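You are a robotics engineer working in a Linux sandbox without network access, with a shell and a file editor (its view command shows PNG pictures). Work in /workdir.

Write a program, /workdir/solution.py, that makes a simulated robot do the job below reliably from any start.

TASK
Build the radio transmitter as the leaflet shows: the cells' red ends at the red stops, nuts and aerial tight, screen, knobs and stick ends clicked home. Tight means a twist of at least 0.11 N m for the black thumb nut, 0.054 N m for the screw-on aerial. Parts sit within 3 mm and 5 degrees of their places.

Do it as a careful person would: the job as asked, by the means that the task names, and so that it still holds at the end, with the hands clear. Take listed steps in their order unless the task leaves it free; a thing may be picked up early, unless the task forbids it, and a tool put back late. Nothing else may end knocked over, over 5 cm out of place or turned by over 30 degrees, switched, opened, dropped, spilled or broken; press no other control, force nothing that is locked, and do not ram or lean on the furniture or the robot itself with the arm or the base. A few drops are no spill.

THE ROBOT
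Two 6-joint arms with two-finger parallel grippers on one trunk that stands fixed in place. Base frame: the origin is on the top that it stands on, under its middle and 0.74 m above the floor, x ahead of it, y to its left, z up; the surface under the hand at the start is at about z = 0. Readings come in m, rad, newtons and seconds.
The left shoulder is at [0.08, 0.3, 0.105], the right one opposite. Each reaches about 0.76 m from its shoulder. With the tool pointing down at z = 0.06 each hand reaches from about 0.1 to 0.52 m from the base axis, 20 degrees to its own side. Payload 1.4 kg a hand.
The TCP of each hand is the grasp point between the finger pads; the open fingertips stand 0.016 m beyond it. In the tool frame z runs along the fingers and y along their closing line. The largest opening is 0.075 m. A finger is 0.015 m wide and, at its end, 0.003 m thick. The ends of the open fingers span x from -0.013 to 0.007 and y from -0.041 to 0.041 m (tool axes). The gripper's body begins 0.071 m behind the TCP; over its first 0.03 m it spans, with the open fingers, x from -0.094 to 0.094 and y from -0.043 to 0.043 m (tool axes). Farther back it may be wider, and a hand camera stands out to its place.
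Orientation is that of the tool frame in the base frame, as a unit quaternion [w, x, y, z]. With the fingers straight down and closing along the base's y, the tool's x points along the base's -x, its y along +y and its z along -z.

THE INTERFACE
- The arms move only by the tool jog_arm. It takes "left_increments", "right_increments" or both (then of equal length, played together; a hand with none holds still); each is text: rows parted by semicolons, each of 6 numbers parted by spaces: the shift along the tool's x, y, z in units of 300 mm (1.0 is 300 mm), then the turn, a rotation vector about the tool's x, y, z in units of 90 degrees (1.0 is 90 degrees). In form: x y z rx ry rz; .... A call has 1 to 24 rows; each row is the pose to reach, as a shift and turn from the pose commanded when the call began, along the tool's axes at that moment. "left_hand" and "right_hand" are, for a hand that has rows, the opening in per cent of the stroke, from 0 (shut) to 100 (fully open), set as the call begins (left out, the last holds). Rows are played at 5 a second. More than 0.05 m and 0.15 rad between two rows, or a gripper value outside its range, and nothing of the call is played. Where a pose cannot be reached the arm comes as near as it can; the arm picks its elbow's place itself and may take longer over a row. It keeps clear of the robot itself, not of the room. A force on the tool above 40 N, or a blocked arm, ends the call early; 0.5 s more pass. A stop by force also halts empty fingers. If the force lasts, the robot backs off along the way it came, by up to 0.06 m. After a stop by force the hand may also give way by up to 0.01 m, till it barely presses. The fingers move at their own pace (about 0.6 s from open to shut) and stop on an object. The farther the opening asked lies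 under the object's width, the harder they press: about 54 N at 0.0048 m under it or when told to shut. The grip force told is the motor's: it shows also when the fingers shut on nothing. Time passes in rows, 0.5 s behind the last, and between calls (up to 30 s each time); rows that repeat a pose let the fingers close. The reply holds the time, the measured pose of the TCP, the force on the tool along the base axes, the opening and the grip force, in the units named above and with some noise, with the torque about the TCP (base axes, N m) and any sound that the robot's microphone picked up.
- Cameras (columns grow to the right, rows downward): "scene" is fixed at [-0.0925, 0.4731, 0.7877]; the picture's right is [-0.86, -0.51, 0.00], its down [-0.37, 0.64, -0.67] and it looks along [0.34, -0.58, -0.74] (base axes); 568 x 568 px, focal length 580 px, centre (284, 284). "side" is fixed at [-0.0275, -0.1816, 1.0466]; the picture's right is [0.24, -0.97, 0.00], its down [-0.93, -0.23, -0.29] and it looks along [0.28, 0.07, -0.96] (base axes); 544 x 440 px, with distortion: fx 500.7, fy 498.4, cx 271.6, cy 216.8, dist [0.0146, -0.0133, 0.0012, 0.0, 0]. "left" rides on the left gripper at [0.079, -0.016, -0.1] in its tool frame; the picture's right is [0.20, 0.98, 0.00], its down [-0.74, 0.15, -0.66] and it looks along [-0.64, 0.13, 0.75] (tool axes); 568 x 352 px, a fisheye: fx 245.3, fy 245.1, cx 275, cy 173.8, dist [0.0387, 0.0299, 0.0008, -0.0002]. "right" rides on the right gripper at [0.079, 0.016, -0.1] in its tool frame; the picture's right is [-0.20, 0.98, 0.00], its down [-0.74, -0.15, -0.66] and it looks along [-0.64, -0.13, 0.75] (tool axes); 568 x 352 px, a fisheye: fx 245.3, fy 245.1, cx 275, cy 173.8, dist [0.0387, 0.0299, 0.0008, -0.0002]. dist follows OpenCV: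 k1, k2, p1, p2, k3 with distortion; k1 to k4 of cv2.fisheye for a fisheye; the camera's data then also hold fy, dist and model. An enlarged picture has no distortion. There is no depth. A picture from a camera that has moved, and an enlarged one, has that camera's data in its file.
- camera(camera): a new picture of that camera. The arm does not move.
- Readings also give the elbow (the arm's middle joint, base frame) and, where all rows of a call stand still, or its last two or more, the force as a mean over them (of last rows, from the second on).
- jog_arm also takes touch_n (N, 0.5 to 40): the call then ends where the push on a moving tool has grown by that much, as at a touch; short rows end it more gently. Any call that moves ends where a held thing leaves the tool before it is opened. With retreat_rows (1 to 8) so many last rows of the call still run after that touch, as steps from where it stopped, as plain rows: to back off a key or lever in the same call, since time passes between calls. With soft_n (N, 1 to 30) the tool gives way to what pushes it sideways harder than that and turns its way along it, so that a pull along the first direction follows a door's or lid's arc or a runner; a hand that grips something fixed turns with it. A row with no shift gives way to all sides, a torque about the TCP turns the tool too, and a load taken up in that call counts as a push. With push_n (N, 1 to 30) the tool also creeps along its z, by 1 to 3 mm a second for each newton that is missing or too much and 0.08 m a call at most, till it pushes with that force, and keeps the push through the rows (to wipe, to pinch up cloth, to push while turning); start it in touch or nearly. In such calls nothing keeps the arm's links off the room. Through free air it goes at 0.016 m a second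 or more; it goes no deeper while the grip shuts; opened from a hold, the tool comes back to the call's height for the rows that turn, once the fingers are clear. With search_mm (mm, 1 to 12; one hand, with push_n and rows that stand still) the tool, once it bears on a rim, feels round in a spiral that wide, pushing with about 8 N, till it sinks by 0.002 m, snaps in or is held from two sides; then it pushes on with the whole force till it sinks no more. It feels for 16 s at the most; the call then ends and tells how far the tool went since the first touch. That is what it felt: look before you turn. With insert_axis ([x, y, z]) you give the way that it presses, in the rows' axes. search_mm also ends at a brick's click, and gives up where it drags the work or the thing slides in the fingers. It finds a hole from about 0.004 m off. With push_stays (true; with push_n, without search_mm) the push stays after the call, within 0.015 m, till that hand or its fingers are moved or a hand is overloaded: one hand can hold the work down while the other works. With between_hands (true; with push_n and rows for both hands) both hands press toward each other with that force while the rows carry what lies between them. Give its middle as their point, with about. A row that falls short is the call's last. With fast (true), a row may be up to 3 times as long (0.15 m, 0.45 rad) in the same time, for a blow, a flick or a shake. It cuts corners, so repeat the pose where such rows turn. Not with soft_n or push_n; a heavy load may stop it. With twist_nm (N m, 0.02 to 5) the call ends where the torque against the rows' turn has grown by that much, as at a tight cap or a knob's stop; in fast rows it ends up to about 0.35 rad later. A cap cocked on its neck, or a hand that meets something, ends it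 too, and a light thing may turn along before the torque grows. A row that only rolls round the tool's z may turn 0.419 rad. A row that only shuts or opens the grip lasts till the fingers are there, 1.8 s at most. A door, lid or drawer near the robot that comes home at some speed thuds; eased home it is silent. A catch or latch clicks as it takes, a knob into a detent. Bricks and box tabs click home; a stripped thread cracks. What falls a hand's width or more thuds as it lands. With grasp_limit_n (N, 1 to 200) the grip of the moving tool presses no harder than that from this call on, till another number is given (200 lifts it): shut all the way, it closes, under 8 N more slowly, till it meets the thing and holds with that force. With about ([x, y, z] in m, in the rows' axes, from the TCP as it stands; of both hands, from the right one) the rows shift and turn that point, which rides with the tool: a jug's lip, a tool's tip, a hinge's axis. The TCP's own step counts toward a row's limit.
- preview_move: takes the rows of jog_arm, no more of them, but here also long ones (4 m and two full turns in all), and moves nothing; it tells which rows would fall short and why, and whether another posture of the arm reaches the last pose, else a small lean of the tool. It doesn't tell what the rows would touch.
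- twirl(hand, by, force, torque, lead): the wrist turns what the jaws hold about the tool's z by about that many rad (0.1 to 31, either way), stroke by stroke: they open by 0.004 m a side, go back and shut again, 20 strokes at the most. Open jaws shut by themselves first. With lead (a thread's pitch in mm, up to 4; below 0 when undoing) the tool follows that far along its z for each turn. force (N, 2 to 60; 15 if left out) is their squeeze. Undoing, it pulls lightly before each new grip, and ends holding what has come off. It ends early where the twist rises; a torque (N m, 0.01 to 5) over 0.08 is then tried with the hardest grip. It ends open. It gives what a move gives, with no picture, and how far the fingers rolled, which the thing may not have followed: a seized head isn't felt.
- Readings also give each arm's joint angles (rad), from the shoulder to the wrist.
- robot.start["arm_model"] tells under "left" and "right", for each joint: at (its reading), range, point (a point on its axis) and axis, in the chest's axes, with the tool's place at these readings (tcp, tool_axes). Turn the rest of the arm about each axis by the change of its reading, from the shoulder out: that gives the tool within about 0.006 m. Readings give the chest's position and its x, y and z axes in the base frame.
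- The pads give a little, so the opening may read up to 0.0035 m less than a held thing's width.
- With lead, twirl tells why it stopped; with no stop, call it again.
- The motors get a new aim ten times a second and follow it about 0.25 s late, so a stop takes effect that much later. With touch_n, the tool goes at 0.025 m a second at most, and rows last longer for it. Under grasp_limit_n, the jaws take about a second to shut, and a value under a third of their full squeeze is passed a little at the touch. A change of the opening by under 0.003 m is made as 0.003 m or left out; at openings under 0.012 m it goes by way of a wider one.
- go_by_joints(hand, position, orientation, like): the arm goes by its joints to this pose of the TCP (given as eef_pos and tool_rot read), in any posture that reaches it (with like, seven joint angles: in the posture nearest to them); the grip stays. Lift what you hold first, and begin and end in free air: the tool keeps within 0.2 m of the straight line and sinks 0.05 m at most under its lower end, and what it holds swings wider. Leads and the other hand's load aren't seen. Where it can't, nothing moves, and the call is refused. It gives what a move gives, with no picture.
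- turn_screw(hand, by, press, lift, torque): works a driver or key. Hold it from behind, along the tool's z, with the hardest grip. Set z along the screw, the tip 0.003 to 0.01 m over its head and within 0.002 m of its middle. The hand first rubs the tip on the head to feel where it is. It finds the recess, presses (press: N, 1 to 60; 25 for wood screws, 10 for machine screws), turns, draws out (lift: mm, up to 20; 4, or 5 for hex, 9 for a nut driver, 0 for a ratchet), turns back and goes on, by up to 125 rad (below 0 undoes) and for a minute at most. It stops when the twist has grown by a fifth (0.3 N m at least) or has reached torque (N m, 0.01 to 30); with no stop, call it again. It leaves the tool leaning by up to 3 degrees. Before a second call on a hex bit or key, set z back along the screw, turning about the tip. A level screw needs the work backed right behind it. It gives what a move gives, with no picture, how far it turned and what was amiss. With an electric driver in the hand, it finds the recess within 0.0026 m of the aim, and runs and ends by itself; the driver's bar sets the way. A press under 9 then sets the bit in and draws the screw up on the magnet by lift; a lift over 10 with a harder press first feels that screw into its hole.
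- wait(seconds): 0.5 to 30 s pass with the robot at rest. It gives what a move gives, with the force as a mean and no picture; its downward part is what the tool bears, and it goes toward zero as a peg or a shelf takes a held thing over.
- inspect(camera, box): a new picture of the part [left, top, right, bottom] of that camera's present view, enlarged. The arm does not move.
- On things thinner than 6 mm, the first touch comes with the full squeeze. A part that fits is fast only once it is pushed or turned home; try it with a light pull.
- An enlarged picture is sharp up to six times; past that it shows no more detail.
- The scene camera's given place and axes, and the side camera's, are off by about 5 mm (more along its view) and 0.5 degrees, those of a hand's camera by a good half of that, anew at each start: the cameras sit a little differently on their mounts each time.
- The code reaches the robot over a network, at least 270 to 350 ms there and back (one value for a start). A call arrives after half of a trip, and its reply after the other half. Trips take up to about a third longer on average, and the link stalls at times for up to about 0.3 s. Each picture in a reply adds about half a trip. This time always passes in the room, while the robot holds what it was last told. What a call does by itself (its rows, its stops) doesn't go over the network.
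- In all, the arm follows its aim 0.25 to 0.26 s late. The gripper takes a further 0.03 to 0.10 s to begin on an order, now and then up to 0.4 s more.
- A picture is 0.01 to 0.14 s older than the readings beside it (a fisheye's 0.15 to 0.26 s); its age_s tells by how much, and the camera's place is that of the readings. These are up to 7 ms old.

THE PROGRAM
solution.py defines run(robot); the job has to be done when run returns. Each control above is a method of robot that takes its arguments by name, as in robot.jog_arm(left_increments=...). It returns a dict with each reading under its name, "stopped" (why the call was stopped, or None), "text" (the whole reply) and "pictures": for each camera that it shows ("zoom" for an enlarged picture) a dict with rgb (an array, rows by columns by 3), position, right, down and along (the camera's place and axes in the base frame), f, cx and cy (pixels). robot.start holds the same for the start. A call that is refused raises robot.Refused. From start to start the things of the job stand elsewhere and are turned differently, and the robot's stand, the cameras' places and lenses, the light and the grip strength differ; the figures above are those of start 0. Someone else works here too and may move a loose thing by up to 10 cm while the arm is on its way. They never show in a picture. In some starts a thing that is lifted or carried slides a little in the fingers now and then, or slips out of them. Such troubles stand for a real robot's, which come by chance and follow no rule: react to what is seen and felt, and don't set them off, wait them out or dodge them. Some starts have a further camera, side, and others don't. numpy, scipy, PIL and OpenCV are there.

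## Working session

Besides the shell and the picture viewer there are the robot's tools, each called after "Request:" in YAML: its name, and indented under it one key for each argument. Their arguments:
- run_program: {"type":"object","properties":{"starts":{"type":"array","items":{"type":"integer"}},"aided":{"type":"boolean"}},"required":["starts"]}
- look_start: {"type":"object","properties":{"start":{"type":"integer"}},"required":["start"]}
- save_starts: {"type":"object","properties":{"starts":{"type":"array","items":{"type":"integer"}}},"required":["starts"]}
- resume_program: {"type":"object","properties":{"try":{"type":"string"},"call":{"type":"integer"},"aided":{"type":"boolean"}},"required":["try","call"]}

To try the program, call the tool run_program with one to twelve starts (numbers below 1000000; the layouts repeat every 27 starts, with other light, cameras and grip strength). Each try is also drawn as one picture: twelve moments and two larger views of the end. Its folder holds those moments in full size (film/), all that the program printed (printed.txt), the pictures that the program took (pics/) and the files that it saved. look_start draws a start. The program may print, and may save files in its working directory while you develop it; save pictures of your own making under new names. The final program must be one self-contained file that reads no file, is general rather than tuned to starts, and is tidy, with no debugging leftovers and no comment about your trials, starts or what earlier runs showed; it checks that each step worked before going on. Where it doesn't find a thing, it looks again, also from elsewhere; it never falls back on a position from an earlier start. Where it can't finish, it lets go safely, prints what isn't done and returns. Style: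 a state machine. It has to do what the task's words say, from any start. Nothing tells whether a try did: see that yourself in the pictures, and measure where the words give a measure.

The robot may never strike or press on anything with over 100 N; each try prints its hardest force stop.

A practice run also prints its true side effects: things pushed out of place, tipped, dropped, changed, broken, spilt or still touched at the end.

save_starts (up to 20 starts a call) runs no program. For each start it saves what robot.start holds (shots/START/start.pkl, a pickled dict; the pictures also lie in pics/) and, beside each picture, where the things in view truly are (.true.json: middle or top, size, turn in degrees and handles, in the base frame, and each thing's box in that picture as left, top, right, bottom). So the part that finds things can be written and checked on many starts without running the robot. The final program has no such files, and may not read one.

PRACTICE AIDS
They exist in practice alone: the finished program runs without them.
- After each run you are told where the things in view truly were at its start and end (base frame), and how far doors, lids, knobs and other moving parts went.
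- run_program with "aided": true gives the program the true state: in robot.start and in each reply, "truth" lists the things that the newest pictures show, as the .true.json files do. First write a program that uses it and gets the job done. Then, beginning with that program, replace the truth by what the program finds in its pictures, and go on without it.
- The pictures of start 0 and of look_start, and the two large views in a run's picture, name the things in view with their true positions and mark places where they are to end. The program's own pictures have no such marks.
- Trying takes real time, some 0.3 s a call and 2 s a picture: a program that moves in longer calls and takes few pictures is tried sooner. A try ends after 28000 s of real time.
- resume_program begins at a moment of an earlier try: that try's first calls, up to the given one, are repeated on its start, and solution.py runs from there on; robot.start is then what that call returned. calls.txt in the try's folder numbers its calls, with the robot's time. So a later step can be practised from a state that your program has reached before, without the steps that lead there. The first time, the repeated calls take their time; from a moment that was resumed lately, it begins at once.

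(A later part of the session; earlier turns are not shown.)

Request:
run_program:
  starts: [218,219,220,224,225,226,229,231,238,242]
  aided: true

```text
start 218: the program ran to its end; ended at 1528 s after 807 calls; force stops 0; side effects: none; picture: runs/027_start218/film.png
truly, at the start (base frame, m): transmitter back shell middle [0.24, -0.08, 0.026], turned 14.0 degrees; transmitter face shell middle [0.352, 0.165, 0.019], turned -79.0 degrees; main board middle [0.3, 0.326, 0.019], turned 22.0 degrees; radio module middle [0.603, -0.301, 0.023], turned -29.0 degrees; red stick gimbal middle [0.128, 0.187, 0.025], turned 62.0 degrees; toggle unit middle [0.417, -0.477, 0.026], turned 153.0 degrees; green round cell middle [0.065, -0.148, 0.009], turned 93.0 degrees; blue stick gimbal middle [0.178, 0.106, 0.025], turned -141.0 degrees; toggle unit middle [0.472, -0.147, 0.026], turned -122.0 degrees; green round cell middle [0.317, -0.23, 0.011], turned 152.0 degrees; display screen middle [0.384, -0.233, 0.01], turned 88.0 degrees; black thumb nut middle [0.261, -0.294, 0.009], turned -97.0 degrees; silver stick end middle [0.304, -0.404, 0.007], turned 128.0 degrees; yellow knob middle [0.446, -0.098, 0.008], turned -82.0 degrees; black thumb nut middle [0.374, -0.331, 0.009], turned -1.0 degrees; silver stick end middle [0.259, -0.481, 0.007], turned -86.0 degrees
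truly, at the end (base frame, m): transmitter back shell middle [0.24, -0.08, 0.026], turned 14.0 degrees; transmitter face shell middle [0.239, -0.081, 0.037], turned 14.0 degrees; main board middle [0.247, -0.107, 0.033], turned 14.0 degrees; radio module middle [0.227, -0.03, 0.027], turned 14.0 degrees; red stick gimbal middle [0.196, -0.077, 0.029], turned 14.0 degrees; toggle unit middle [0.285, -0.015, 0.03], turned -76.0 degrees; green round cell middle [0.288, -0.124, 0.02], turned 14.0 degrees; blue stick gimbal middle [0.277, -0.056, 0.029], turned -76.0 degrees; toggle unit middle [0.169, -0.044, 0.03], turned -75.0 degrees; green round cell middle [0.219, -0.142, 0.02], turned 14.0 degrees; display screen middle [0.247, -0.107, 0.026], turned 14.0 degrees; black thumb nut middle [0.168, -0.101, 0.05], turned 42.0 degrees; silver stick end middle [0.304, -0.404, 0.007], turned 128.0 degrees; yellow knob middle [0.446, -0.098, 0.008], turned -82.0 degrees; black thumb nut middle [0.118, 0.006, 0.009], turned 89.0 degrees; silver stick end middle [0.259, -0.481, 0.007], turned -86.0 degrees
Not done: thumb nut, knob, knob, stick end, stick end, aerial - the thumb nut could not be put in

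start 219: the program ran to its end; ended at 1899 s after 951 calls; force stops 0; side effects: none; picture: runs/027_start219/film.png
truly, at the start (base frame, m): transmitter back shell middle [0.194, 0.084, 0.026], turned -106.0 degrees; transmitter face shell middle [0.408, 0.273, 0.019], turned -119.0 degrees; main board middle [0.391, 0.495, 0.019], turned -54.0 degrees; radio module middle [0.388, -0.335, 0.023], turned -149.0 degrees; red stick gimbal middle [0.176, 0.248, 0.025], turned -132.0 degrees; toggle unit middle [0.388, -0.146, 0.026], turned -36.0 degrees; green round cell middle [0.164, -0.094, 0.012], turned 19.0 degrees; blue stick gimbal middle [0.261, 0.295, 0.025], turned 167.0 degrees; toggle unit middle [0.204, -0.402, 0.026], turned 37.0 degrees; green round cell middle [0.307, -0.081, 0.009], turned -93.0 degrees; display screen middle [0.347, 0.005, 0.01], turned -113.0 degrees; black thumb nut middle [0.289, -0.17, 0.009], turned -89.0 degrees; silver stick end middle [0.124, -0.141, 0.007], turned -43.0 degrees; yellow knob middle [0.42, 0.067, 0.008], turned -143.0 degrees; black thumb nut middle [0.456, -0.144, 0.009], turned 99.0 degrees; silver stick end middle [0.163, -0.403, 0.007], turned -62.0 degrees
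truly, at the end (base frame, m): transmitter back shell middle [0.194, 0.083, 0.026], turned -106.0 degrees; transmitter face shell middle [0.194, 0.083, 0.037], turned -106.0 degrees; main board middle [0.168, 0.091, 0.033], turned -106.0 degrees; radio module middle [0.243, 0.068, 0.027], turned 73.0 degrees; red stick gimbal middle [0.219, 0.119, 0.029], turned 164.0 degrees; toggle unit middle [0.261, 0.126, 0.03], turned -16.0 degrees; green round cell middle [0.151, 0.132, 0.02], turned -106.0 degrees; blue stick gimbal middle [0.196, 0.039, 0.029], turned 164.0 degrees; toggle unit middle [0.227, 0.011, 0.03], turned 73.0 degrees; green round cell middle [0.132, 0.064, 0.02], turned -106.0 degrees; display screen middle [0.168, 0.091, 0.026], turned -106.0 degrees; black thumb nut middle [0.212, 0.155, 0.05], turned -112.0 degrees; silver stick end middle [0.219, 0.119, 0.056], turned 56.0 degrees; yellow knob middle [0.183, 0.143, 0.049], turned -111.0 degrees; black thumb nut middle [0.17, 0.012, 0.05], turned 145.0 degrees; silver stick end middle [0.196, 0.039, 0.056], turned 140.0 degrees

start 220: the program ran to its end; ended at 2126 s after 1107 calls; force stops 0; side effects: none; picture: runs/027_start220/film.png
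truly, at the start (base frame, m): transmitter back shell middle [0.169, 0.12, 0.026], turned 156.0 degrees; transmitter face shell middle [0.403, 0.257, 0.019], turned 143.0 degrees; main board middle [0.226, 0.448, 0.019], turned 122.0 degrees; radio module middle [0.163, -0.194, 0.023], turned -138.0 degrees; red stick gimbal middle [0.248, 0.282, 0.025], turned 157.0 degrees; toggle unit middle [0.483, -0.039, 0.026], turned -69.0 degrees; green round cell middle [0.18, -0.103, 0.013], turned -67.0 degrees; blue stick gimbal middle [0.327, 0.065, 0.025], turned -81.0 degrees; toggle unit middle [0.2, -0.424, 0.026], turned 11.0 degrees; green round cell middle [0.225, -0.084, 0.013], turned -67.0 degrees; display screen middle [0.344, -0.127, 0.01], turned 17.0 degrees; black thumb nut middle [0.244, -0.21, 0.009], turned -33.0 degrees; silver stick end middle [0.32, -0.307, 0.007], turned -75.0 degrees; yellow knob middle [0.441, -0.046, 0.008], turned 102.0 degrees; black thumb nut middle [0.258, -0.31, 0.009], turned -161.0 degrees; silver stick end middle [0.205, -0.36, 0.007], turned -166.0 degrees
truly, at the end (base frame, m): transmitter back shell middle [0.169, 0.119, 0.026], turned 156.0 degrees; transmitter face shell middle [0.17, 0.12, 0.037], turned 156.0 degrees; main board middle [0.181, 0.145, 0.033], turned 157.0 degrees; radio module middle [0.148, 0.073, 0.027], turned 154.0 degrees; red stick gimbal middle [0.202, 0.089, 0.029], turned 66.0 degrees; toggle unit middle [0.203, 0.047, 0.03], turned -25.0 degrees; green round cell middle [0.16, 0.184, 0.02], turned 156.0 degrees; blue stick gimbal middle [0.125, 0.123, 0.029], turned 156.0 degrees; toggle unit middle [0.093, 0.096, 0.03], turned -24.0 degrees; green round cell middle [0.224,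 0.155, 0.02], turned 156.0 degrees; display screen middle [0.181, 0.145, 0.026], turned 157.0 degrees; black thumb nut middle [0.238, 0.092, 0.05], turned -137.0 degrees; silver stick end middle [0.202, 0.089, 0.056], turned -98.0 degrees; yellow knob middle [0.23, 0.123, 0.049], turned 118.0 degrees; black thumb nut middle [0.102, 0.152, 0.05], turned -47.0 degrees; silver stick end middle [0.125, 0.123, 0.056], turned 49.0 degrees

start 224: the program ran to its end; ended at 1888 s after 1014 calls; force stops 0; side effects: none; picture: runs/027_start224/film.png
truly, at the start (base frame, m): transmitter back shell middle [0.233, 0.154, 0.026], turned 44.0 degrees; transmitter face shell middle [0.407, 0.366, 0.019], turned -1.0 degrees; main board middle [0.395, 0.508, 0.019], turned -170.0 degrees; radio module middle [0.16, -0.06, 0.023], turned 128.0 degrees; red stick gimbal middle [0.429, 0.197, 0.025], turned -15.0 degrees; toggle unit middle [0.228, -0.115, 0.026], turned -23.0 degrees; green round cell middle [0.233, -0.006, 0.013], turned -95.0 degrees; blue stick gimbal middle [0.28, 0.496, 0.025], turned -117.0 degrees; toggle unit middle [0.251, -0.308, 0.026], turned 5.0 degrees; green round cell middle [0.281, -0.009, 0.013], turned -95.0 degrees; display screen middle [0.446, 0.129, 0.01], turned -7.0 degrees; black thumb nut middle [0.273, -0.127, 0.009], turned 6.0 degrees; silver stick end middle [0.28, -0.177, 0.007], turned 48.0 degrees; yellow knob middle [0.415, -0.009, 0.008], turned 37.0 degrees; black thumb nut middle [0.355, -0.155, 0.009], turned -119.0 degrees; silver stick end middle [0.217, -0.262, 0.007], turned -130.0 degrees
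truly, at the end (base frame, m): transmitter back shell middle [0.233, 0.155, 0.026], turned 45.0 degrees; transmitter face shell middle [0.234, 0.155, 0.037], turned 45.0 degrees; main board middle [0.253, 0.135, 0.033], turned 45.0 degrees; radio module middle [0.197, 0.191, 0.027], turned -137.0 degrees; red stick gimbal middle [0.193, 0.136, 0.029], turned -46.0 degrees; toggle unit middle [0.154, 0.149, 0.03], turned -136.0 degrees; green round cell middle [0.246, 0.09, 0.02], turned 44.0 degrees; blue stick gimbal middle [0.254, 0.194, 0.029], turned -135.0 degrees; toggle unit middle [0.24, 0.234, 0.03], turned 135.0 degrees; green round cell middle [0.297, 0.14, 0.02], turned 44.0 degrees; display screen middle [0.253, 0.135, 0.026], turned 44.0 degrees; black thumb nut middle [0.182, 0.1, 0.05], turned -96.0 degrees; silver stick end middle [0.193, 0.136, 0.056], turned -114.0 degrees; yellow knob middle [0.215, 0.097, 0.049], turned -74.0 degrees; black thumb nut middle [0.288, 0.205, 0.05], turned -19.0 degrees; silver stick end middle [0.254, 0.194, 0.056], turned 133.0 degrees

start 225: the program ran to its end; ended at 2230 s after 1200 calls; force stops 0; side effects: none; picture: runs/027_start225/film.png
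truly, at the start (base frame, m): transmitter back shell middle [0.382, 0.091, 0.026], turned -16.0 degrees; transmitter face shell middle [0.38, 0.293, 0.019], turned -94.0 degrees; main board middle [0.535, 0.445, 0.019], turned -48.0 degrees; radio module middle [0.508, -0.259, 0.023], turned -172.0 degrees; red stick gimbal middle [0.166, 0.161, 0.025], turned 173.0 degrees; toggle unit middle [0.11, -0.006, 0.026], turned 83.0 degrees; green round cell middle [0.282, -0.135, 0.009], turned 174.0 degrees; blue stick gimbal middle [0.247, 0.45, 0.025], turned 51.0 degrees; toggle unit middle [0.364, -0.194, 0.026], turned -53.0 degrees; green round cell middle [0.282, -0.059, 0.013], turned -95.0 degrees; display screen middle [0.388, -0.052, 0.01], turned 65.0 degrees; black thumb nut middle [0.19, -0.146, 0.009], turned 125.0 degrees; silver stick end middle [0.286, -0.271, 0.007], turned 117.0 degrees; yellow knob middle [0.454, -0.117, 0.008], turned -83.0 degrees; black thumb nut middle [0.273, -0.226, 0.009], turned -24.0 degrees; silver stick end middle [0.228, -0.204, 0.007], turned 154.0 degrees
truly, at the end (base frame, m): transmitter back shell middle [0.383, 0.085, 0.026], turned -16.0 degrees; transmitter face shell middle [0.383, 0.084, 0.037], turned -16.0 degrees; main board middle [0.375, 0.058, 0.033], turned -16.0 degrees; radio module middle [0.397, 0.134, 0.027], turned -18.0 degrees; red stick gimbal middle [0.347, 0.109, 0.029], turned -106.0 degrees; toggle unit middle [0.455, 0.118, 0.03], turned -105.0 degrees; green round cell middle [0.402, 0.022, 0.02], turned -16.0 degrees; blue stick gimbal middle [0.427, 0.087, 0.029], turned 74.0 degrees; toggle unit middle [0.34, 0.151, 0.03], turned -16.0 degrees; green round cell middle [0.334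, 0.041, 0.02], turned -16.0 degrees; display screen middle [0.375, 0.058, 0.026], turned -16.0 degrees; black thumb nut middle [0.311, 0.103, 0.05], turned -30.0 degrees; silver stick end middle [0.427, 0.087, 0.056], turned -176.0 degrees; yellow knob middle [0.427, 0.043, 0.049], turned -95.0 degrees; black thumb nut middle [0.454, 0.061, 0.05], turned 168.0 degrees; silver stick end middle [0.347, 0.109, 0.056], turned -56.0 degrees

start 226: the program ran to its end; ended at 2235 s after 1138 calls; force stops 0; side effects: none; picture: runs/027_start226/film.png
truly, at the start (base frame, m): transmitter back shell middle [0.291, 0.053, 0.026], turned -90.0 degrees; transmitter face shell middle [0.372, 0.324, 0.019], turned 167.0 degrees; main board middle [0.421, 0.09, 0.019], turned -76.0 degrees; radio module middle [0.541, -0.14, 0.023], turned 15.0 degrees; red stick gimbal middle [0.108, 0.146, 0.025], turned -69.0 degrees; toggle unit middle [0.418, -0.038, 0.026], turned 25.0 degrees; green round cell middle [0.138, -0.093, 0.009], turned -112.0 degrees; blue stick gimbal middle [0.135, 0.006, 0.025], turned -116.0 degrees; toggle unit middle [0.402, -0.135, 0.026], turned 111.0 degrees; green round cell middle [0.295, -0.118, 0.013], turned -86.0 degrees; display screen middle [0.356, -0.146, 0.01], turned -107.0 degrees; black thumb nut middle [0.447, -0.088, 0.009], turned -130.0 degrees; silver stick end middle [0.229, -0.188, 0.007], turned 3.0 degrees; yellow knob middle [0.47, -0.041, 0.008], turned -34.0 degrees; black thumb nut middle [0.274, -0.284, 0.009], turned 119.0 degrees; silver stick end middle [0.338, -0.333, 0.007], turned -122.0 degrees
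truly, at the end (base frame, m): transmitter back shell middle [0.296, 0.055, 0.026], turned -86.0 degrees; transmitter face shell middle [0.295, 0.055, 0.037], turned -86.0 degrees; main board middle [0.268, 0.053, 0.033], turned -85.0 degrees; radio module middle [0.346, 0.059, 0.027], turned 94.0 degrees; red stick gimbal middle [0.306, 0.098, 0.029], turned -86.0 degrees; toggle unit middle [0.343, 0.119, 0.03], turned 95.0 degrees; green round cell middle [0.243, 0.016, 0.02], turned -86.0 degrees; blue stick gimbal middle [0.312, 0.014, 0.029], turned -176.0 degrees; toggle unit middle [0.352, -0.001, 0.03], turned 95.0 degrees; green round cell middle [0.238, 0.086, 0.02], turned -86.0 degrees; display screen middle [0.268, 0.053, 0.026], turned -86.0 degrees; black thumb nut middle [0.287, 0.129, 0.05], turned -134.0 degrees; silver stick end middle [0.312, 0.014, 0.056], turned -48.0 degrees; yellow knob middle [0.264, 0.107, 0.049], turned -143.0 degrees; black thumb nut middle [0.298, -0.019, 0.05], turned -3.0 degrees; silver stick end middle [0.306, 0.098, 0.056], turned 172.0 degrees

start 229: the program ran to its end; ended at 1947 s after 954 calls; force stops 0; side effects: none; picture: runs/027_start229/film.png
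truly, at the start (base frame, m): transmitter back shell middle [0.202, -0.159, 0.026], turned -160.0 degrees; transmitter face shell middle [0.42, -0.079, 0.019], turned -71.0 degrees; main board middle [0.271, 0.115, 0.019], turned -49.0 degrees; radio module middle [0.381, -0.218, 0.023], turned -161.0 degrees; red stick gimbal middle [0.483, 0.1, 0.025], turned 76.0 degrees; toggle unit middle [0.498, -0.432, 0.026], turned -161.0 degrees; green round cell middle [0.239, -0.315, 0.013], turned 100.0 degrees; blue stick gimbal middle [0.12, -0.009, 0.025], turned -179.0 degrees; toggle unit middle [0.247, -0.579, 0.026], turned -106.0 degrees; green round cell middle [0.332, -0.467, 0.009], turned -143.0 degrees; display screen middle [0.461, -0.232, 0.01], turned 28.0 degrees; black thumb nut middle [0.421, -0.539, 0.009], turned 165.0 degrees; silver stick end middle [0.161, -0.519, 0.007], turned 128.0 degrees; yellow knob middle [0.335, -0.318, 0.008], turned -137.0 degrees; black thumb nut middle [0.262, -0.637, 0.009], turned 175.0 degrees; silver stick end middle [0.077, -0.539, 0.007], turned 157.0 degrees
truly, at the end (base frame, m): transmitter back shell middle [0.202, -0.159, 0.026], turned -161.0 degrees; transmitter face shell middle [0.201, -0.159, 0.037], turned -161.0 degrees; main board middle [0.192, -0.134, 0.033], turned -161.0 degrees; radio module middle [0.219, -0.208, 0.027], turned -162.0 degrees; red stick gimbal middle [0.246, -0.159, 0.029], turned 19.0 degrees; toggle unit middle [0.276, -0.188, 0.03], turned 19.0 degrees; green round cell middle [0.217, -0.095, 0.02], turned -161.0 degrees; blue stick gimbal middle [0.166, -0.186, 0.029], turned 19.0 degrees; toggle unit middle [0.162, -0.228, 0.03], turned 19.0 degrees; green round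 cell middle [0.15, -0.119, 0.02], turned -161.0 degrees; display screen middle [0.192, -0.134, 0.026], turned -161.0 degrees; black thumb nut middle [0.271, -0.132, 0.05], turned -40.0 degrees; silver stick end middle [0.246, -0.159, 0.056], turned -35.0 degrees; yellow knob middle [0.243, -0.116, 0.049], turned -21.0 degrees; black thumb nut middle [0.131, -0.181, 0.05], turned -62.0 degrees; silver stick end middle [0.166, -0.186, 0.056], turned 20.0 degrees

start 231: the program ran to its end; ended at 1735 s after 919 calls; force stops 0; side effects: none; picture: runs/027_start231/film.png
truly, at the start (base frame, m): transmitter back shell middle [0.187, 0.13, 0.026], turned 24.0 degrees; transmitter face shell middle [0.419, 0.337, 0.019], turned 94.0 degrees; main board middle [0.382, 0.577, 0.019], turned 164.0 degrees; radio module middle [0.158, -0.171, 0.023], turned -13.0 degrees; red stick gimbal middle [0.375, 0.068, 0.025], turned -119.0 degrees; toggle unit middle [0.472, 0.121, 0.026], turned -47.0 degrees; green round cell middle [0.243, -0.05, 0.013], turned -103.0 degrees; blue stick gimbal middle [0.222, 0.477, 0.025], turned 176.0 degrees; toggle unit middle [0.174, -0.012, 0.026], turned -95.0 degrees; green round cell middle [0.29, -0.061, 0.013], turned -103.0 degrees; display screen middle [0.375, -0.008, 0.01], turned -122.0 degrees; black thumb nut middle [0.42, -0.15, 0.009], turned -9.0 degrees; silver stick end middle [0.154, -0.074, 0.007], turned 113.0 degrees; yellow knob middle [0.463, 0.047, 0.008], turned 57.0 degrees; black thumb nut middle [0.387, -0.208, 0.009], turned -12.0 degrees; silver stick end middle [0.355, -0.288, 0.007], turned -173.0 degrees
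truly, at the end (base frame, m): transmitter back shell middle [0.187, 0.131, 0.026], turned 24.0 degrees; transmitter face shell middle [0.187, 0.131, 0.037], turned 24.0 degrees; main board middle [0.199, 0.106, 0.033], turned 24.0 degrees; radio module middle [0.166, 0.178, 0.027], turned -157.0 degrees; red stick gimbal middle [0.143, 0.127, 0.029], turned 114.0 degrees; toggle unit middle [0.22, 0.204, 0.03], turned -66.0 degrees; green round cell middle [0.177, 0.067, 0.02], turned 24.0 degrees; blue stick gimbal middle [0.219, 0.162, 0.029], turned 114.0 degrees; toggle unit middle [0.111, 0.154, 0.03], turned -66.0 degrees; green round cell middle [0.242, 0.096, 0.02], turned 25.0 degrees; display screen middle [0.199, 0.106, 0.026], turned 24.0 degrees; black thumb nut middle [0.12, 0.098, 0.05], turned 45.0 degrees; silver stick end middle [0.143, 0.127, 0.056], turned 23.0 degrees; yellow knob middle [0.149, 0.084, 0.049], turned 40.0 degrees; black thumb nut middle [0.256, 0.159, 0.05], turned 68.0 degrees; silver stick end middle [0.219, 0.162, 0.056], turned 17.0 degrees

start 238: the program ran to its end; ended at 1900 s after 998 calls; force stops 0; side effects: none; picture: runs/027_start238/film.png
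truly, at the start (base frame, m): transmitter back shell middle [0.308, 0.159, 0.026], turned 20.0 degrees; transmitter face shell middle [0.42, 0.47, 0.019], turned -116.0 degrees; main board middle [0.18, 0.516, 0.019], turned 69.0 degrees; radio module middle [0.407, 0.022, 0.023], turned -31.0 degrees; red stick gimbal middle [0.116, 0.081, 0.025], turned -134.0 degrees; toggle unit middle [0.531, -0.149, 0.026], turned -158.0 degrees; green round cell middle [0.236, 0.011, 0.009], turned 118.0 degrees; blue stick gimbal middle [0.291, 0.302, 0.025], turned 65.0 degrees; toggle unit middle [0.304, -0.013, 0.026], turned 23.0 degrees; green round cell middle [0.199, -0.105, 0.013], turned -119.0 degrees; display screen middle [0.321, -0.067, 0.01], turned -25.0 degrees; black thumb nut middle [0.403, -0.042, 0.009], turned -102.0 degrees; silver stick end middle [0.036, -0.112, 0.007], turned 81.0 degrees; yellow knob middle [0.452, -0.101, 0.008], turned 36.0 degrees; black thumb nut middle [0.31, -0.179, 0.009], turned 51.0 degrees; silver stick end middle [0.022, -0.194, 0.007], turned -149.0 degrees
truly, at the end (base frame, m): transmitter back shell middle [0.307, 0.159, 0.026], turned 20.0 degrees; transmitter face shell middle [0.306, 0.158, 0.037], turned 20.0 degrees; main board middle [0.316, 0.133, 0.033], turned 20.0 degrees; radio module middle [0.289, 0.207, 0.027], turned 18.0 degrees; red stick gimbal middle [0.262, 0.159, 0.029], turned -71.0 degrees; toggle unit middle [0.346, 0.228, 0.03], turned 20.0 degrees; green round cell middle [0.292, 0.095, 0.02], turned 20.0 degrees; blue stick gimbal middle [0.341, 0.186, 0.029], turned 110.0 degrees; toggle unit middle [0.233, 0.189, 0.03], turned 109.0 degrees; green round cell middle [0.359, 0.12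, 0.02], turned 20.0 degrees; display screen middle [0.316, 0.133, 0.026], turned 20.0 degrees; black thumb nut middle [0.237, 0.132, 0.05], turned -7.0 degrees; silver stick end middle [0.262, 0.159, 0.056], turned -25.0 degrees; yellow knob middle [0.366, 0.152, 0.049], turned 144.0 degrees; black thumb nut middle [0.378, 0.182, 0.05], turned -159.0 degrees; silver stick end middle [0.341, 0.186, 0.056], turned -2.0 degrees

start 242: the program ran to its end; ended at 1891 s after 1013 calls; force stops 0; side effects: none; picture: runs/027_start242/film.png
truly, at the start (base frame, m): transmitter back shell middle [0.209, 0.127, 0.026], turned 93.0 degrees; transmitter face shell middle [0.402, 0.285, 0.019], turned -112.0 degrees; main board middle [0.193, 0.389, 0.019], turned -112.0 degrees; radio module middle [0.154, -0.172, 0.023], turned 177.0 degrees; red stick gimbal middle [0.242, 0.275, 0.025], turned -173.0 degrees; toggle unit middle [0.289, -0.109, 0.026], turned 36.0 degrees; green round cell middle [0.257, -0.023, 0.013], turned -81.0 degrees; blue stick gimbal middle [0.367, 0.45, 0.025], turned -130.0 degrees; toggle unit middle [0.174, -0.039, 0.026], turned 136.0 degrees; green round cell middle [0.304, -0.015, 0.013], turned -81.0 degrees; display screen middle [0.447, 0.084, 0.01], turned -113.0 degrees; black thumb nut middle [0.397, -0.157, 0.009], turned -37.0 degrees; silver stick end middle [0.11, -0.116, 0.007], turned 3.0 degrees; yellow knob middle [0.483, -0.075, 0.008], turned -6.0 degrees; black thumb nut middle [0.481, -0.234, 0.009], turned -166.0 degrees; silver stick end middle [0.155, -0.258, 0.011], turned -123.0 degrees
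truly, at the end (base frame, m): transmitter back shell middle [0.209, 0.127, 0.026], turned 93.0 degrees; transmitter face shell middle [0.21, 0.127, 0.037], turned 93.0 degrees; main board middle [0.237, 0.129, 0.033], turned 94.0 degrees; radio module middle [0.158, 0.124, 0.027], turned -88.0 degrees; red stick gimbal middle [0.198, 0.085, 0.029], turned -177.0 degrees; toggle unit middle [0.154, 0.184, 0.03], turned 93.0 degrees; green round cell middle [0.267, 0.095, 0.02], turned 93.0 degrees; blue stick gimbal middle [0.193, 0.168, 0.029], turned 93.0 degrees; toggle unit middle [0.161, 0.064, 0.03], turned -177.0 degrees; green round cell middle [0.263, 0.165, 0.02], turned 93.0 degrees; display screen middle [0.237, 0.129, 0.026], turned 94.0 degrees; black thumb nut middle [0.217, 0.053, 0.05], turned -178.0 degrees; silver stick end middle [0.198, 0.085, 0.056], turned -36.0 degrees; yellow knob middle [0.241, 0.075, 0.049], turned 131.0 degrees; black thumb nut middle [0.208, 0.201, 0.05], turned -44.0 degrees; silver stick end middle [0.193, 0.168, 0.056], turned 37.0 degrees
```

```bash
cd /workdir; python tools/sumlog.py 027 | sed 's/\(!orc\)\+/!orc/g' | cut -c1-900; for s in 218 224 226 229 231; do echo "--- $s"; grep -A40 DELIB runs/027_start$s/log.txt | grep '==\|fallen\|find \|DELIB\|plan' | head -12 | cut -c1-190; done
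```

```text
027_start218 0:board [wake][calibrate][survey] | 133:board cagCAIk(0.4) | 157:screen cagCAIPk(-0.1) | 185:cell cagdcagCAIk(4.9) | 237:cell c!orcag?Ld?LcagCAIk(4.4) | 291:toggle cagCAIk(0.2) | 319:toggle cagCAIk(1.2) | 355:module cagdcagCAIk(1.0) | 398:red gim cagdcagCAIk(0.3) | 446:blue gi cagCAIk(0.8) | 473:face sh cagCAIk(0.8) | 506:thumb n cagC[recover][search]ca?[search]cagdcagdcagCAISrTk(3.5) | 646:thumb n ca?[search]cagC??[track][reroute]C??[track][reroute]C??[track][reroute]C??[track][reroute]C??[track][reroute]C??[track][reroute]C??[track][reroute]C??[track][put_aside]d[withdraw] 807 1528.2 end real 2273 cpu 96
    Not done: thumb nut, knob, knob, stick end, stick end, aerial - the thumb nut could not be put in
027_start219 0:board [wake][calibrate][survey] | 85:board cagCAIk(0.0) | 109:screen cagCAIPk(-0.1) | 135:cell cagCAIk(5.2) | 165:cell cagca[search]cagCAIk(5.3) | 213:toggle cagCAIk(1.0) | 248:toggle cagCAIk(0.7) | 277:module cagCAIk(0.3) | 307:red gim c!orcagCAIk(0.6) | 339:blue gi cagCAIk(1.0) | 366:face sh cagCAIk(0.8) | 400:thumb n cagdcagCAISrTk(3.2) | 503:thumb n cagC?AISrTk(0.6) | 582:knob cagC??[track][reroute]CA?IPk(-1.2) | 617:knob cagdcagC??[track][reroute]C??[track][reroute]CA??IPk(-1.4) | 681:stick e cagdcagdcagC??[track][reroute]CAIPk(-0.5) | 757:stick e cagdcagdcagCA??I??Pk(-0.6)?? | 845:aerial cagdcagC??[track][reroute]C??[track][reroute]CA??ISrTk(2.3)??{0.62 -0.7 -0.8 -5.0 0.5 0.0 -0.0} | 950: c[withdraw] 951 1898.4 end real 3259 cpu 89
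    
027_start220 0:board [wake][calibrate][survey] | 113:board cagCAIk(0.4) | 136:screen cagCAIP[retry](0.1)CAIP[retry](-0.4)[put_aside]dcagCAIPk(0.8) | 229:cell cagCAIk(5.9) | 258:cell cagdcagCAIk(4.7) | 304:toggle cagCAIk(0.7) | 331:toggle cagCAIk(0.5) | 354:module c!orcagCAIk(0.3) | 392:red gim cagCAIk(0.4) | 421:blue gi cagCAIk(0.9) | 447:face sh cagCAIk(1.0)?? | 478:thumb n cagCA??ISrT??k(2.1) | 619:thumb n cagdcagCAISrTk(2.6) | 726:knob cagCA??IPk(-4.3) | 757:knob cagC??[track][reroute]CA??IPk(-4.3) | 795:stick e cagdcagCA??IPk(-1.4) | 844:stick e cagdcagdcagCAIPk(2.6) | 913:aerial cagdcagdcagCA??I??[retry](7.2)CA[retry](13.7)[put_aside]dcagCAISrTk(-1.2) | 1106: c[withdraw] 1107 2125.3 end real 3564 cpu 96
    
027_start224 0:board [wake][calibrate][survey] | 83:board cagCAIk(0.1) | 111:screen c!noplan[reconsider]cagCAIPk(-0.8) | 153:cell cagdcagCAIk(4.4) | 198:cell cagCAIk(5.1) | 227:toggle cagC[recover][search]cagdcagCAIk(0.2) | 309:toggle cagdcagCAIk(0.8) | 357:module cagCAIk(1.2) | 391:red gim cagCAIk(0.3) | 422:blue gi cagCAIk(0.3) | 450:face sh cagCAIk(-0.2) | 483:thumb n cagCA??ISrTk(-0.7) | 560:thumb n cagdcagCA????ISrTk(1.8) | 662:knob cagCAI??Pk(-2.2) | 708:knob cagdcagCA??IPk(-2.9) | 759:stick e cagdcagCAIPk(-0.2) | 813:stick e ca!nogocagdcagdcagC??[track][reroute]CA??I??Pk(-0.0) | 912:aerial cagdcagCAISrTk(1.4) | 1013: c[withdraw] 1014 1887.5 end real 3278 cpu 84
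    
027_start225 0:board [wake][calibrate][survey] | 88:board cagCAIk(0.7) | 113:screen cagdcagCAIPk(-2.3) | 162:cell cagCAIk(4.9) | 193:cell cagdcagCAIk(4.3) | 242:toggle cagCAIk(-0.7) | 272:toggle cagCAIk(0.7) | 305:module cagdcagCAIk(1.1) | 360:red gim ca?[search]cagCAIk(0.7) | 394:blue gi cagCAIk(0.3) | 424:face sh cagCAIk(0.8) | 458:thumb n cagC?[track][reroute]CAISrTk(5.1) | 540:thumb n cagdcagCAISrTrTrTrTrTrTrTrTk(0.9) | 837:knob cagCAIPk(-4.4) | 872:knob cagdcagC??[track][reroute]CAIPk(-2.9) | 928:stick e cacagdcagdcagC??[track][reroute]CA??IPk(-0.7) | 1010:stick e cagdcagdcagCA??IPk(-2.6)?? | 1081:aerial cagdcagdcagCA?ISrTk(-2.1)? | 1199: c[withdraw] 1200 2230.0 end real 3759 cpu 91
    
027_start226 0:board [wake][calibrate][survey] | 105:board cagCAIk(0.5) | 132:screen cagCAIPk(-1.5) | 163:cell cagCAIk(8.1) | 189:cell cagCAIk(4.9) | 217:toggle cagCAIk(0.7) | 248:toggle cagCAIk(0.7) | 276:module cagdcagCAIk(1.3) | 327:red gim cagCAIk(0.5) | 351:blue gi cagCAIk(0.5) | 377:face sh cagCAIk(0.5) | 406:thumb n ca?[search]cagdcagCA[retry](13.2)C[reroute]C[reroute]C[reroute]C[reroute]CAISrTk(1.9) | 543:thumb n cagC??[track][reroute]C??[track][reroute]C??[track]!STOP571[recover][search]cagdcagC??[track][reroute]C??[track][reroute]CA??ISrTk(2.7) | 710:knob cagCAIPk(-3.7) | 740:knob cagCAIPk(-2.5) | 770:stick e cagdcagdcagC[recover][search]c!noplanagdcagdcagCA????IPk(-1.0) | 899:stick e c!noplan[reconsider]caca[search]cacagcagcagcagdcagdcagCA??IPk(-1.6) | 1023:aerial cagdcagdcagCAISrTk(0.5) | 1137: c[withdraw] 1138 2235.0 end real 3657 cpu 127
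    
027_start229 0:board [wake][calibrate][survey] | 128:board cagCAIk(0.3) | 155:screen cagCAIPk(0.3) | 184:cell cagCAIk(4.7) | 209:cell ca!orccagCAIk(5.3) | 240:toggle cagCAIk(0.3) | 266:toggle cagCAIk(0.8) | 291:module cagCAIk(1.1) | 320:red gim cagdcagCAIk(0.2) | 369:blue gi cagCAIk(0.7) | 402:face sh cagCAIk(0.9) | 434:thumb n cagC??[track][reroute]CA??ISrTk(1.1) | 519:thumb n cagCA??ISrTk(2.3) | 610:knob cagC[recover][search]cagC??[track][reroute]C??[track][reroute]CA??IPk(-1.7) | 668:knob cagC??[track][reroute]CAIPk(-0.6) | 701:stick e cagdcagdcagCAIPk(0.0) | 773:stick e cacagdcagdcagCA??IPk(0.2) | 854:aerial cagdcagCAISrTk(-1.3) | 953: c[withdraw] 954 1946.6 end real 3376 cpu 97
    
027_start231 0:board [wake][calibrate][survey] | 82:board cagCAIk(0.3) | 110:screen cagCAIPk(-0.8) | 139:cell cagCAIk(5.8) | 167:cell cagCAIk(4.5) | 194:toggle cagCAIk(1.0) | 221:toggle cagCAIk(0.9) | 247:module cagdcagCAIk(1.2) | 297:red gim cagCAIk(0.3) | 327:blue gi cagCAIk(0.4) | 353:face sh cagCAIk(0.8) | 388:thumb n cagCAISrTrTk(1.2)?? | 492:thumb n cagdcagC?A??ISrT?k(4.5) | 587:knob cagdcagC?AIPk(-0.4) | 648:knob cagCA??IPk(-4.9) | 678:stick e cacagdcagCAIPk(-0.2) | 731:stick e cagdcagdcagCAIPk(-0.6) | 802:aerial cagdcagC[recover][search]cagCAISrTk(3.5) | 918: c[withdraw] 919 1735.2 end real 3084 cpu 86
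    
027_start238 0:board [wake][calibrate][survey] | 91:board cagCAIk(1.3) | 117:screen cagCAIPk(-1.9) | 147:cell cagCAIk(5.5) | 172:cell cagCAIk(6.0) | 201:toggle cagCAIk(1.7) | 231:toggle cagdcagCAIk(0.9) | 273:module cagCAIk(1.1) | 300:red gim cagCAIk(0.8) | 326:blue gi cagCAIk(-0.0) | 354:face sh cagdcagC!nogoAIk(0.4) | 411:thumb n cagC??[track][reroute]CAISrTk(2.2) | 496:thumb n cagdcagCAISrTk(2.7)?? | 589:knob cagca?[search]cagC??[track][reroute]CA??IPk(-4.6) | 650:knob cagdcagC??[track][reroute]CA??IPk(-3.0) | 708:stick e cagdcagdcagCA??I??Pk(-2.5) | 801:stick e cagdcagdcagC??[track][reroute]CAIPk(-1.3) | 881:aerial cagdcagdcagCAISrTk(1.7){0.66 0.1 0.1 3.8 -0.3 -1.2 0.1} | 997: c[withdraw] 998 1900.1 end real 3328 cpu 81
    
027_start242 0:board [wake][calibrate][survey] | 90:board cagCAIk(-0.1) | 125:screen cagCAIPk(-1.5) | 157:cell cagdcagCAIk(4.2){0.86 -0.1 0.7 2.8 1.2 -1.7 -0.2} | 212:cell cagdcagCAIk(5.1) | 254:toggle cagCAIk(0.6){0.73 0.3 0.4 2.6 -1.2 -0.4 -0.1} | 281:toggle cagCAIk(0.7) | 316:module c!orcagCAIk(1.2) | 347:red gim cagCAIk(0.1) | 376:blue gi cagCAIk(0.4) | 403:face sh cagCAIk(2.4)?? | 436:thumb n cagCAISrTk(1.0) | 513:thumb n cagdcagCAISrTk(0.9){0.80 0.6 -0.1 -2.2 0.0 2.7 -1.3} | 618:knob cagdcagCA??IPk(-2.3) | 670:knob cagdcagCAIPk(-2.0) | 719:stick e cagca?[search]cagdcagdcagCA??I??Pk(-0.7) | 814:stick e c!orcagdcagCAIPk(-1.0){0.68 -0.5 -0.9 -0.8 0.0 2.5 -0.4} | 873:aerial cagcagdcagdcagCAISrTk(-2.9) | 1012: c[withdraw] 1013 1891.0 end real 3232 cpu 86
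    
--- 218
 521  882.6 DELIBERATE DROP
 523  886.0 == recover thumb nut pat 0.97 real 1295 cpu 57 mem 343
 524  887.4 == search thumb nut pat 0.97 real 1296 cpu 57 mem 343
 526  889.8 find thumb nut 1 0.0s
 526  889.8 fallen thumb nut 1 0.5s 0.808 [185.02 -90.51  51.08] [ 0.83 -0.53 -0.19]
 526  889.8 == choose thumb nut pat 0.97 real 1300 cpu 58 mem 343
 526  889.8 plan thumb nut [ 0.19 -0.09  0.05] 2 0.8s [('right', -110, '', 22, 30, 0.79, array([ 0.18, -0.09,  0.05])), ('right', -110, '', 22, 36, 0.13, array([0.18, 0.04, 0.01]))]
 526  889.8 == approach thumb nut pat 0.95 real 1301 cpu 59 mem 343
 531  898.1 == search thumb nut pat 0.95 real 1307 cpu 59 mem 343
 533  903.4 find thumb nut 1 0.0s
 533  903.4 fallen thumb nut 1 0.6s 0.879 [182.11 -94.06  51.41] [-0.79  0.58  0.2 ]
 533  903.4 == choose thumb nut pat 0.95 real 1312 cpu 59 mem 343
--- 224
 240  415.3 DELIBERATE DROP
 242  418.6 == recover toggle pat 0.97 real 660 cpu 40 mem 335
 243  420.1 == search toggle pat 0.97 real 661 cpu 40 mem 335
 246  428.3 find toggle 1 0.0s
 246  428.3 fallen toggle 1 1.0s 0.882 [196.36 126.64  23.58] [ 0.72 -0.65  0.25]
 246  428.3 == choose toggle pat 0.97 real 671 cpu 42 mem 353
 246  428.3 plan toggle [0.2  0.13 0.02] 4 1.0s [('right', 40, '', 16, 30, 0.86, array([0.18, 0.14, 0.02])), ('right', 40, '', 16, 30, 0.27, array([ 0.11, -0.13,  0.  ]))]
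 246  428.3 == approach toggle pat 0.95 real 672 cpu 43 mem 353
 252  441.4 == grasp toggle pat 0.95 real 684 cpu 43 mem 353
 259  451.4 == set_down toggle pat 0.95 real 698 cpu 43 mem 353
 268  468.8 == choose toggle pat 0.95 real 719 cpu 44 mem 353
 268  468.8 plan toggle [ 0.11 -0.13  0.03] 4 0.0s [('right', -20, '', 16, 30, 0.17, array([ 0.11, -0.13,  0.  ])), ('right', -20, '', 16, 30, 0.16, array([0.15, 0.15, 0.  ]))]
--- 226
 824 1588.0 DELIBERATE DROP
 826 1591.4 == recover stick end pat 0.92 real 2623 cpu 83 mem 390
 827 1592.9 == search stick end pat 0.92 real 2624 cpu 83 mem 390
 829 1595.5 find stick end 1 0.0s
 829 1595.5 fallen stick end 1 1.1s 0.852 [292.78  65.83  46.1 ] [-0.19  0.96 -0.18]
 829 1595.5 == choose stick end pat 0.92 real 2629 cpu 84 mem 390
 829 1595.5 plan stick end [0.29 0.07 0.05] 2 1.4s None
 829 1595.5 plan stick end [ 0.34 -0.34  0.01] 2 1.1s [('right', -90, '', 14, 28, 0.06, array([ 0.33, -0.35,  0.01])), ('right', -90, '', 14, 28, 0.01, array([ 0.12, -0.08,  0.01]))]
 829 1595.5 == approach stick end pat 0.90 real 2632 cpu 87 mem 390
 835 1609.1 == grasp stick end pat 0.90 real 2645 cpu 87 mem 390
 840 1617.4 == set_down stick end pat 0.90 real 2658 cpu 88 mem 390
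 848 1632.4 == choose stick end pat 0.90 real 2687 cpu 88 mem 390
--- 229
 624 1281.4 DELIBERATE DROP
 626 1284.6 == recover knob pat 0.97 real 2243 cpu 66 mem 339
 627 1286.1 == search knob pat 0.97 real 2245 cpu 66 mem 339
 629 1288.5 find knob 1 0.0s
 629 1288.5 fallen knob 1 1.4s 0.783 [ 218.84 -100.61   47.41] [ 0.01 -0.04  1.  ]
 629 1288.5 == choose knob pat 0.97 real 2249 cpu 67 mem 339
 629 1288.5 plan knob [ 0.22 -0.1   0.05] 2 0.1s [('right', 0, '', 18, 32, 0.05, array([ 0.22, -0.1 ,  0.04])), ('right', 0, '', 18, 32, 0.05, array([ 0.24, -0.11,  0.04]))]
 629 1288.5 == approach knob pat 0.95 real 2249 cpu 67 mem 339
 634 1295.0 == grasp knob pat 0.95 real 2257 cpu 68 mem 339
 639 1302.1 == carry knob pat 0.95 real 2268 cpu 68 mem 339
 641 1305.2 == track knob pat 0.95 real 2274 cpu 69 mem 339
 644 1316.1 find radio 1 0.8s 0.80 [0.197, -0.157] z1.0
--- 231
 838 1513.0 DELIBERATE DROP
 840 1516.2 == recover aerial pat 0.95 real 2583 cpu 81 mem 371
 841 1517.7 == search aerial pat 0.95 real 2584 cpu 81 mem 371
 843 1521.3 find aerial 1 0.0s
 843 1521.3 fallen aerial 1 1.8s 0.848 [162.96 157.28  66.65] [-0.02 -0.01  1.  ]
 843 1521.3 == choose aerial pat 0.95 real 2592 cpu 84 mem 371
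 843 1521.3 plan aerial [0.16 0.16 0.07] 1 0.0s [('left', 0, '', 15, 29, 0.4, array([0.16, 0.16, 0.04])), ('left', 0, '', 15, 29, 0.05, array([0.17, 0.18, 0.04]))]
 843 1521.3 == approach aerial pat 0.92 real 2592 cpu 84 mem 371
 848 1530.1 == grasp aerial pat 0.92 real 2600 cpu 84 mem 371
 853 1536.8 == carry aerial pat 0.92 real 2613 cpu 85 mem 371
 855 1539.8 == align aerial pat 0.92 real 2620 cpu 85 mem 371
 862 1547.3 == insert aerial pat 0.92 real 2633 cpu 85 mem 371
```

```bash
cd /workdir && diff /tmp/src_025/m_job.py src/m_job.py | grep -A8 -B8 "locate_work\|seen = " | head -60; diff /tmp/src_025/i_look.py src/i_look.py; grep "locate face" runs/027_start218/log.txt | tail -32 | cut -c1-150; grep -c "locate face shell False" runs/025_start*/log.txt | tr '\n' ' '
```

```text
>                 worth, thing = find_fallen(pictures, kind, self.things, self.chart, self.sight.sway, self.last_seen)
>                 if thing and worth - 0.08 * self.letdowns_at(thing.middle) > least:
>                     self.things.append(thing)
237c246
<         self.last_seen, hand.load = hand.pose[:3, 3], None
---
>         self.last_seen, hand.load = carry(hand.pose @ hand.in_hand, self.thing.shape.middle), None
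249c258
<             seen = Thing(mark.kind, mark.pose, doubt)
---
>             seen = Thing(mark.kind, flat(self.back.pose) @ inverse(self.back.pose) @ mark.pose, doubt)
310a320
>         self.chart.pare(thing.middle)
349c359,361
<         hand.glide(shifted(tool, 14 * MM * stance.away), stride=0.012)
---
>         if hand.glide(shifted(tool, 14 * MM * stance.away), stride=0.01)[2] < -10 * MM:
>             hand.glide(above)
>             return self.bar(stance)
33,35c33,35
< def resting_spread(kind, pose, shift, swing):
<     """The covariance of a thing that rests on the table, or on the tray if it is a cell."""
<     height, tilt = (3, 8) if kind is CELL else (0.3, 0.15) if abs(pose[2, 2]) > 0.9 else (0.7, 2.5)
---
> def resting_spread(kind, pose, shift, swing, askew):
>     """The covariance of a thing that rests on the table, or askew, or on the tray if it is a cell."""
>     height, tilt = (3, 8) if askew or kind is CELL else (0.3, 0.15) if abs(pose[2, 2]) > 0.9 else (0.7, 2.5)
128c128
<         covariance = resting_spread(kind, pose, thing.doubt, swing) + self.sway(picture.hand, picture.joints, pose[:3, 3])
---
>         covariance = resting_spread(kind, pose, thing.doubt, swing, thing.askew) + self.sway(picture.hand, picture.joints, pose[:3, 3])
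  11   16.0  pic 2 locate face shell True 0.822 700 moved [-2.5  -4.4  -0.08  0.24 -0.57 -2.26] z -0.1 tilt 0.62
  17   33.7  pic 4 locate face shell True 0.836 700 moved [-7.88  0.92 -0.12 -0.07 -0.13  1.47] z -0.1 tilt 0.15
  28   66.1  pic 8 locate face shell True 0.876 700 moved [ 0.13  0.3  -0.02  0.01 -0.02  0.05] z -0.0 tilt 0.02
  35   82.1  pic 11 locate face shell True 0.943 700 moved [ 2.79  1.86  0.12 -0.34 -0.22  0.17] z 0.1 tilt 0.40
  43  102.3  pic 14 locate face shell True 0.883 700 moved [ 0.72  0.36 -0.3   0.02  0.    0.03] z -0.3 tilt 0.02
  46  110.5  pic 15 locate face shell True 0.876 700 moved [-0.13  0.38 -0.5  -0.08  0.17  0.09] z -0.5 tilt 0.19
  48  113.5  pic 16 locate face shell True 0.913 700 moved [-0.19 -0.02  0.14 -0.07 -0.02 -0.02] z 0.1 tilt 0.08
  53  125.3  pic 18 locate face shell True 0.973 700 moved [ 0.21  0.1   0.19  0.01  0.05 -0.02] z 0.2 tilt 0.05
 478  816.7  pic 120 locate face shell True 0.858 700 moved [-0.28 -0.23  0.26 -0.12 -0.01 -0.14] z 0.3 tilt 0.13
 584  992.9  pic 141 locate face shell True 0.792 231 moved [-1.22  0.64  0.04 -0.03  0.1   0.16] z 18.2 tilt 0.10
 586  995.2  pic 142 locate face shell True 0.835 193 moved [-0.25 -0.13  0.08 -0.01  0.24  0.07] z 18.3 tilt 0.24
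 632 1165.1  pic 143 locate face shell True 0.839 206 moved [ 0.16 -0.05 -0.01  0.09  0.1   0.09] z 18.2 tilt 0.13
 646 1191.2  pic 144 locate face shell True 0.831 402 moved [ 0.1  -0.66 -0.13  0.05  0.06 -0.11] z 18.1 tilt 0.08
 759 1404.6  pic 193 locate face shell False 0.97 51 moved [0. 0. 0. 0. 0. 0.] z 18.2 tilt 0.00
 759 1404.6  pic 193 locate face shell False 0.971 51 moved [0. 0. 0. 0. 0. 0.] z 18.2 tilt 0.00
 764 1420.0  pic 195 locate face shell False 0.991 40 moved [0. 0. 0. 0. 0. 0.] z 18.2 tilt 0.00
 764 1420.0  pic 195 locate face shell False 0.991 40 moved [0. 0. 0. 0. 0. 0.] z 18.2 tilt 0.00
 769 1433.2  pic 197 locate face shell False 0.989 41 moved [0. 0. 0. 0. 0. 0.] z 18.2 tilt 0.00
 769 1433.2  pic 197 locate face shell False 0.989 41 moved [0. 0. 0. 0. 0. 0.] z 18.2 tilt 0.00
 774 1446.2  pic 199 locate face shell False 0.993 38 moved [0. 0. 0. 0. 0. 0.] z 18.2 tilt 0.00
 774 1446.2  pic 199 locate face shell False 0.993 38 moved [0. 0. 0. 0. 0. 0.] z 18.2 tilt 0.00
 779 1459.2  pic 201 locate face shell False 0.989 40 moved [0. 0. 0. 0. 0. 0.] z 18.2 tilt 0.00
 779 1459.2  pic 201 locate face shell False 0.989 40 moved [0. 0. 0. 0. 0. 0.] z 18.2 tilt 0.00
 784 1472.3  pic 203 locate face shell False 0.99 39 moved [0. 0. 0. 0. 0. 0.] z 18.2 tilt 0.00
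 784 1472.3  pic 203 locate face shell False 0.991 39 moved [0. 0. 0. 0. 0. 0.] z 18.2 tilt 0.00
 789 1485.4  pic 205 locate face shell False 0.99 40 moved [0. 0. 0. 0. 0. 0.] z 18.2 tilt 0.00
 789 1485.4  pic 205 locate face shell False 0.991 40 moved [0. 0. 0. 0. 0. 0.] z 18.2 tilt 0.00
 794 1498.2  pic 207 locate face shell False 0.99 40 moved [0. 0. 0. 0. 0. 0.] z 18.2 tilt 0.00
 794 1498.2  pic 207 locate face shell False 0.99 40 moved [0. 0. 0. 0. 0. 0.] z 18.2 tilt 0.00
runs/025_start189/log.txt:0 runs/025_start190/log.txt:0 runs/025_start206/log.txt:0 runs/025_start207/log.txt:0 runs/025_start208/log.txt:1 runs/025_start209/log.txt:0 runs/025_start210/log.txt:0 runs/025_start211/log.txt:0 runs/025_start212/log.txt:0 runs/025_start213/log.txt:0 runs/025_start214/log.txt:0 runs/025_start215/log.txt:0 
```

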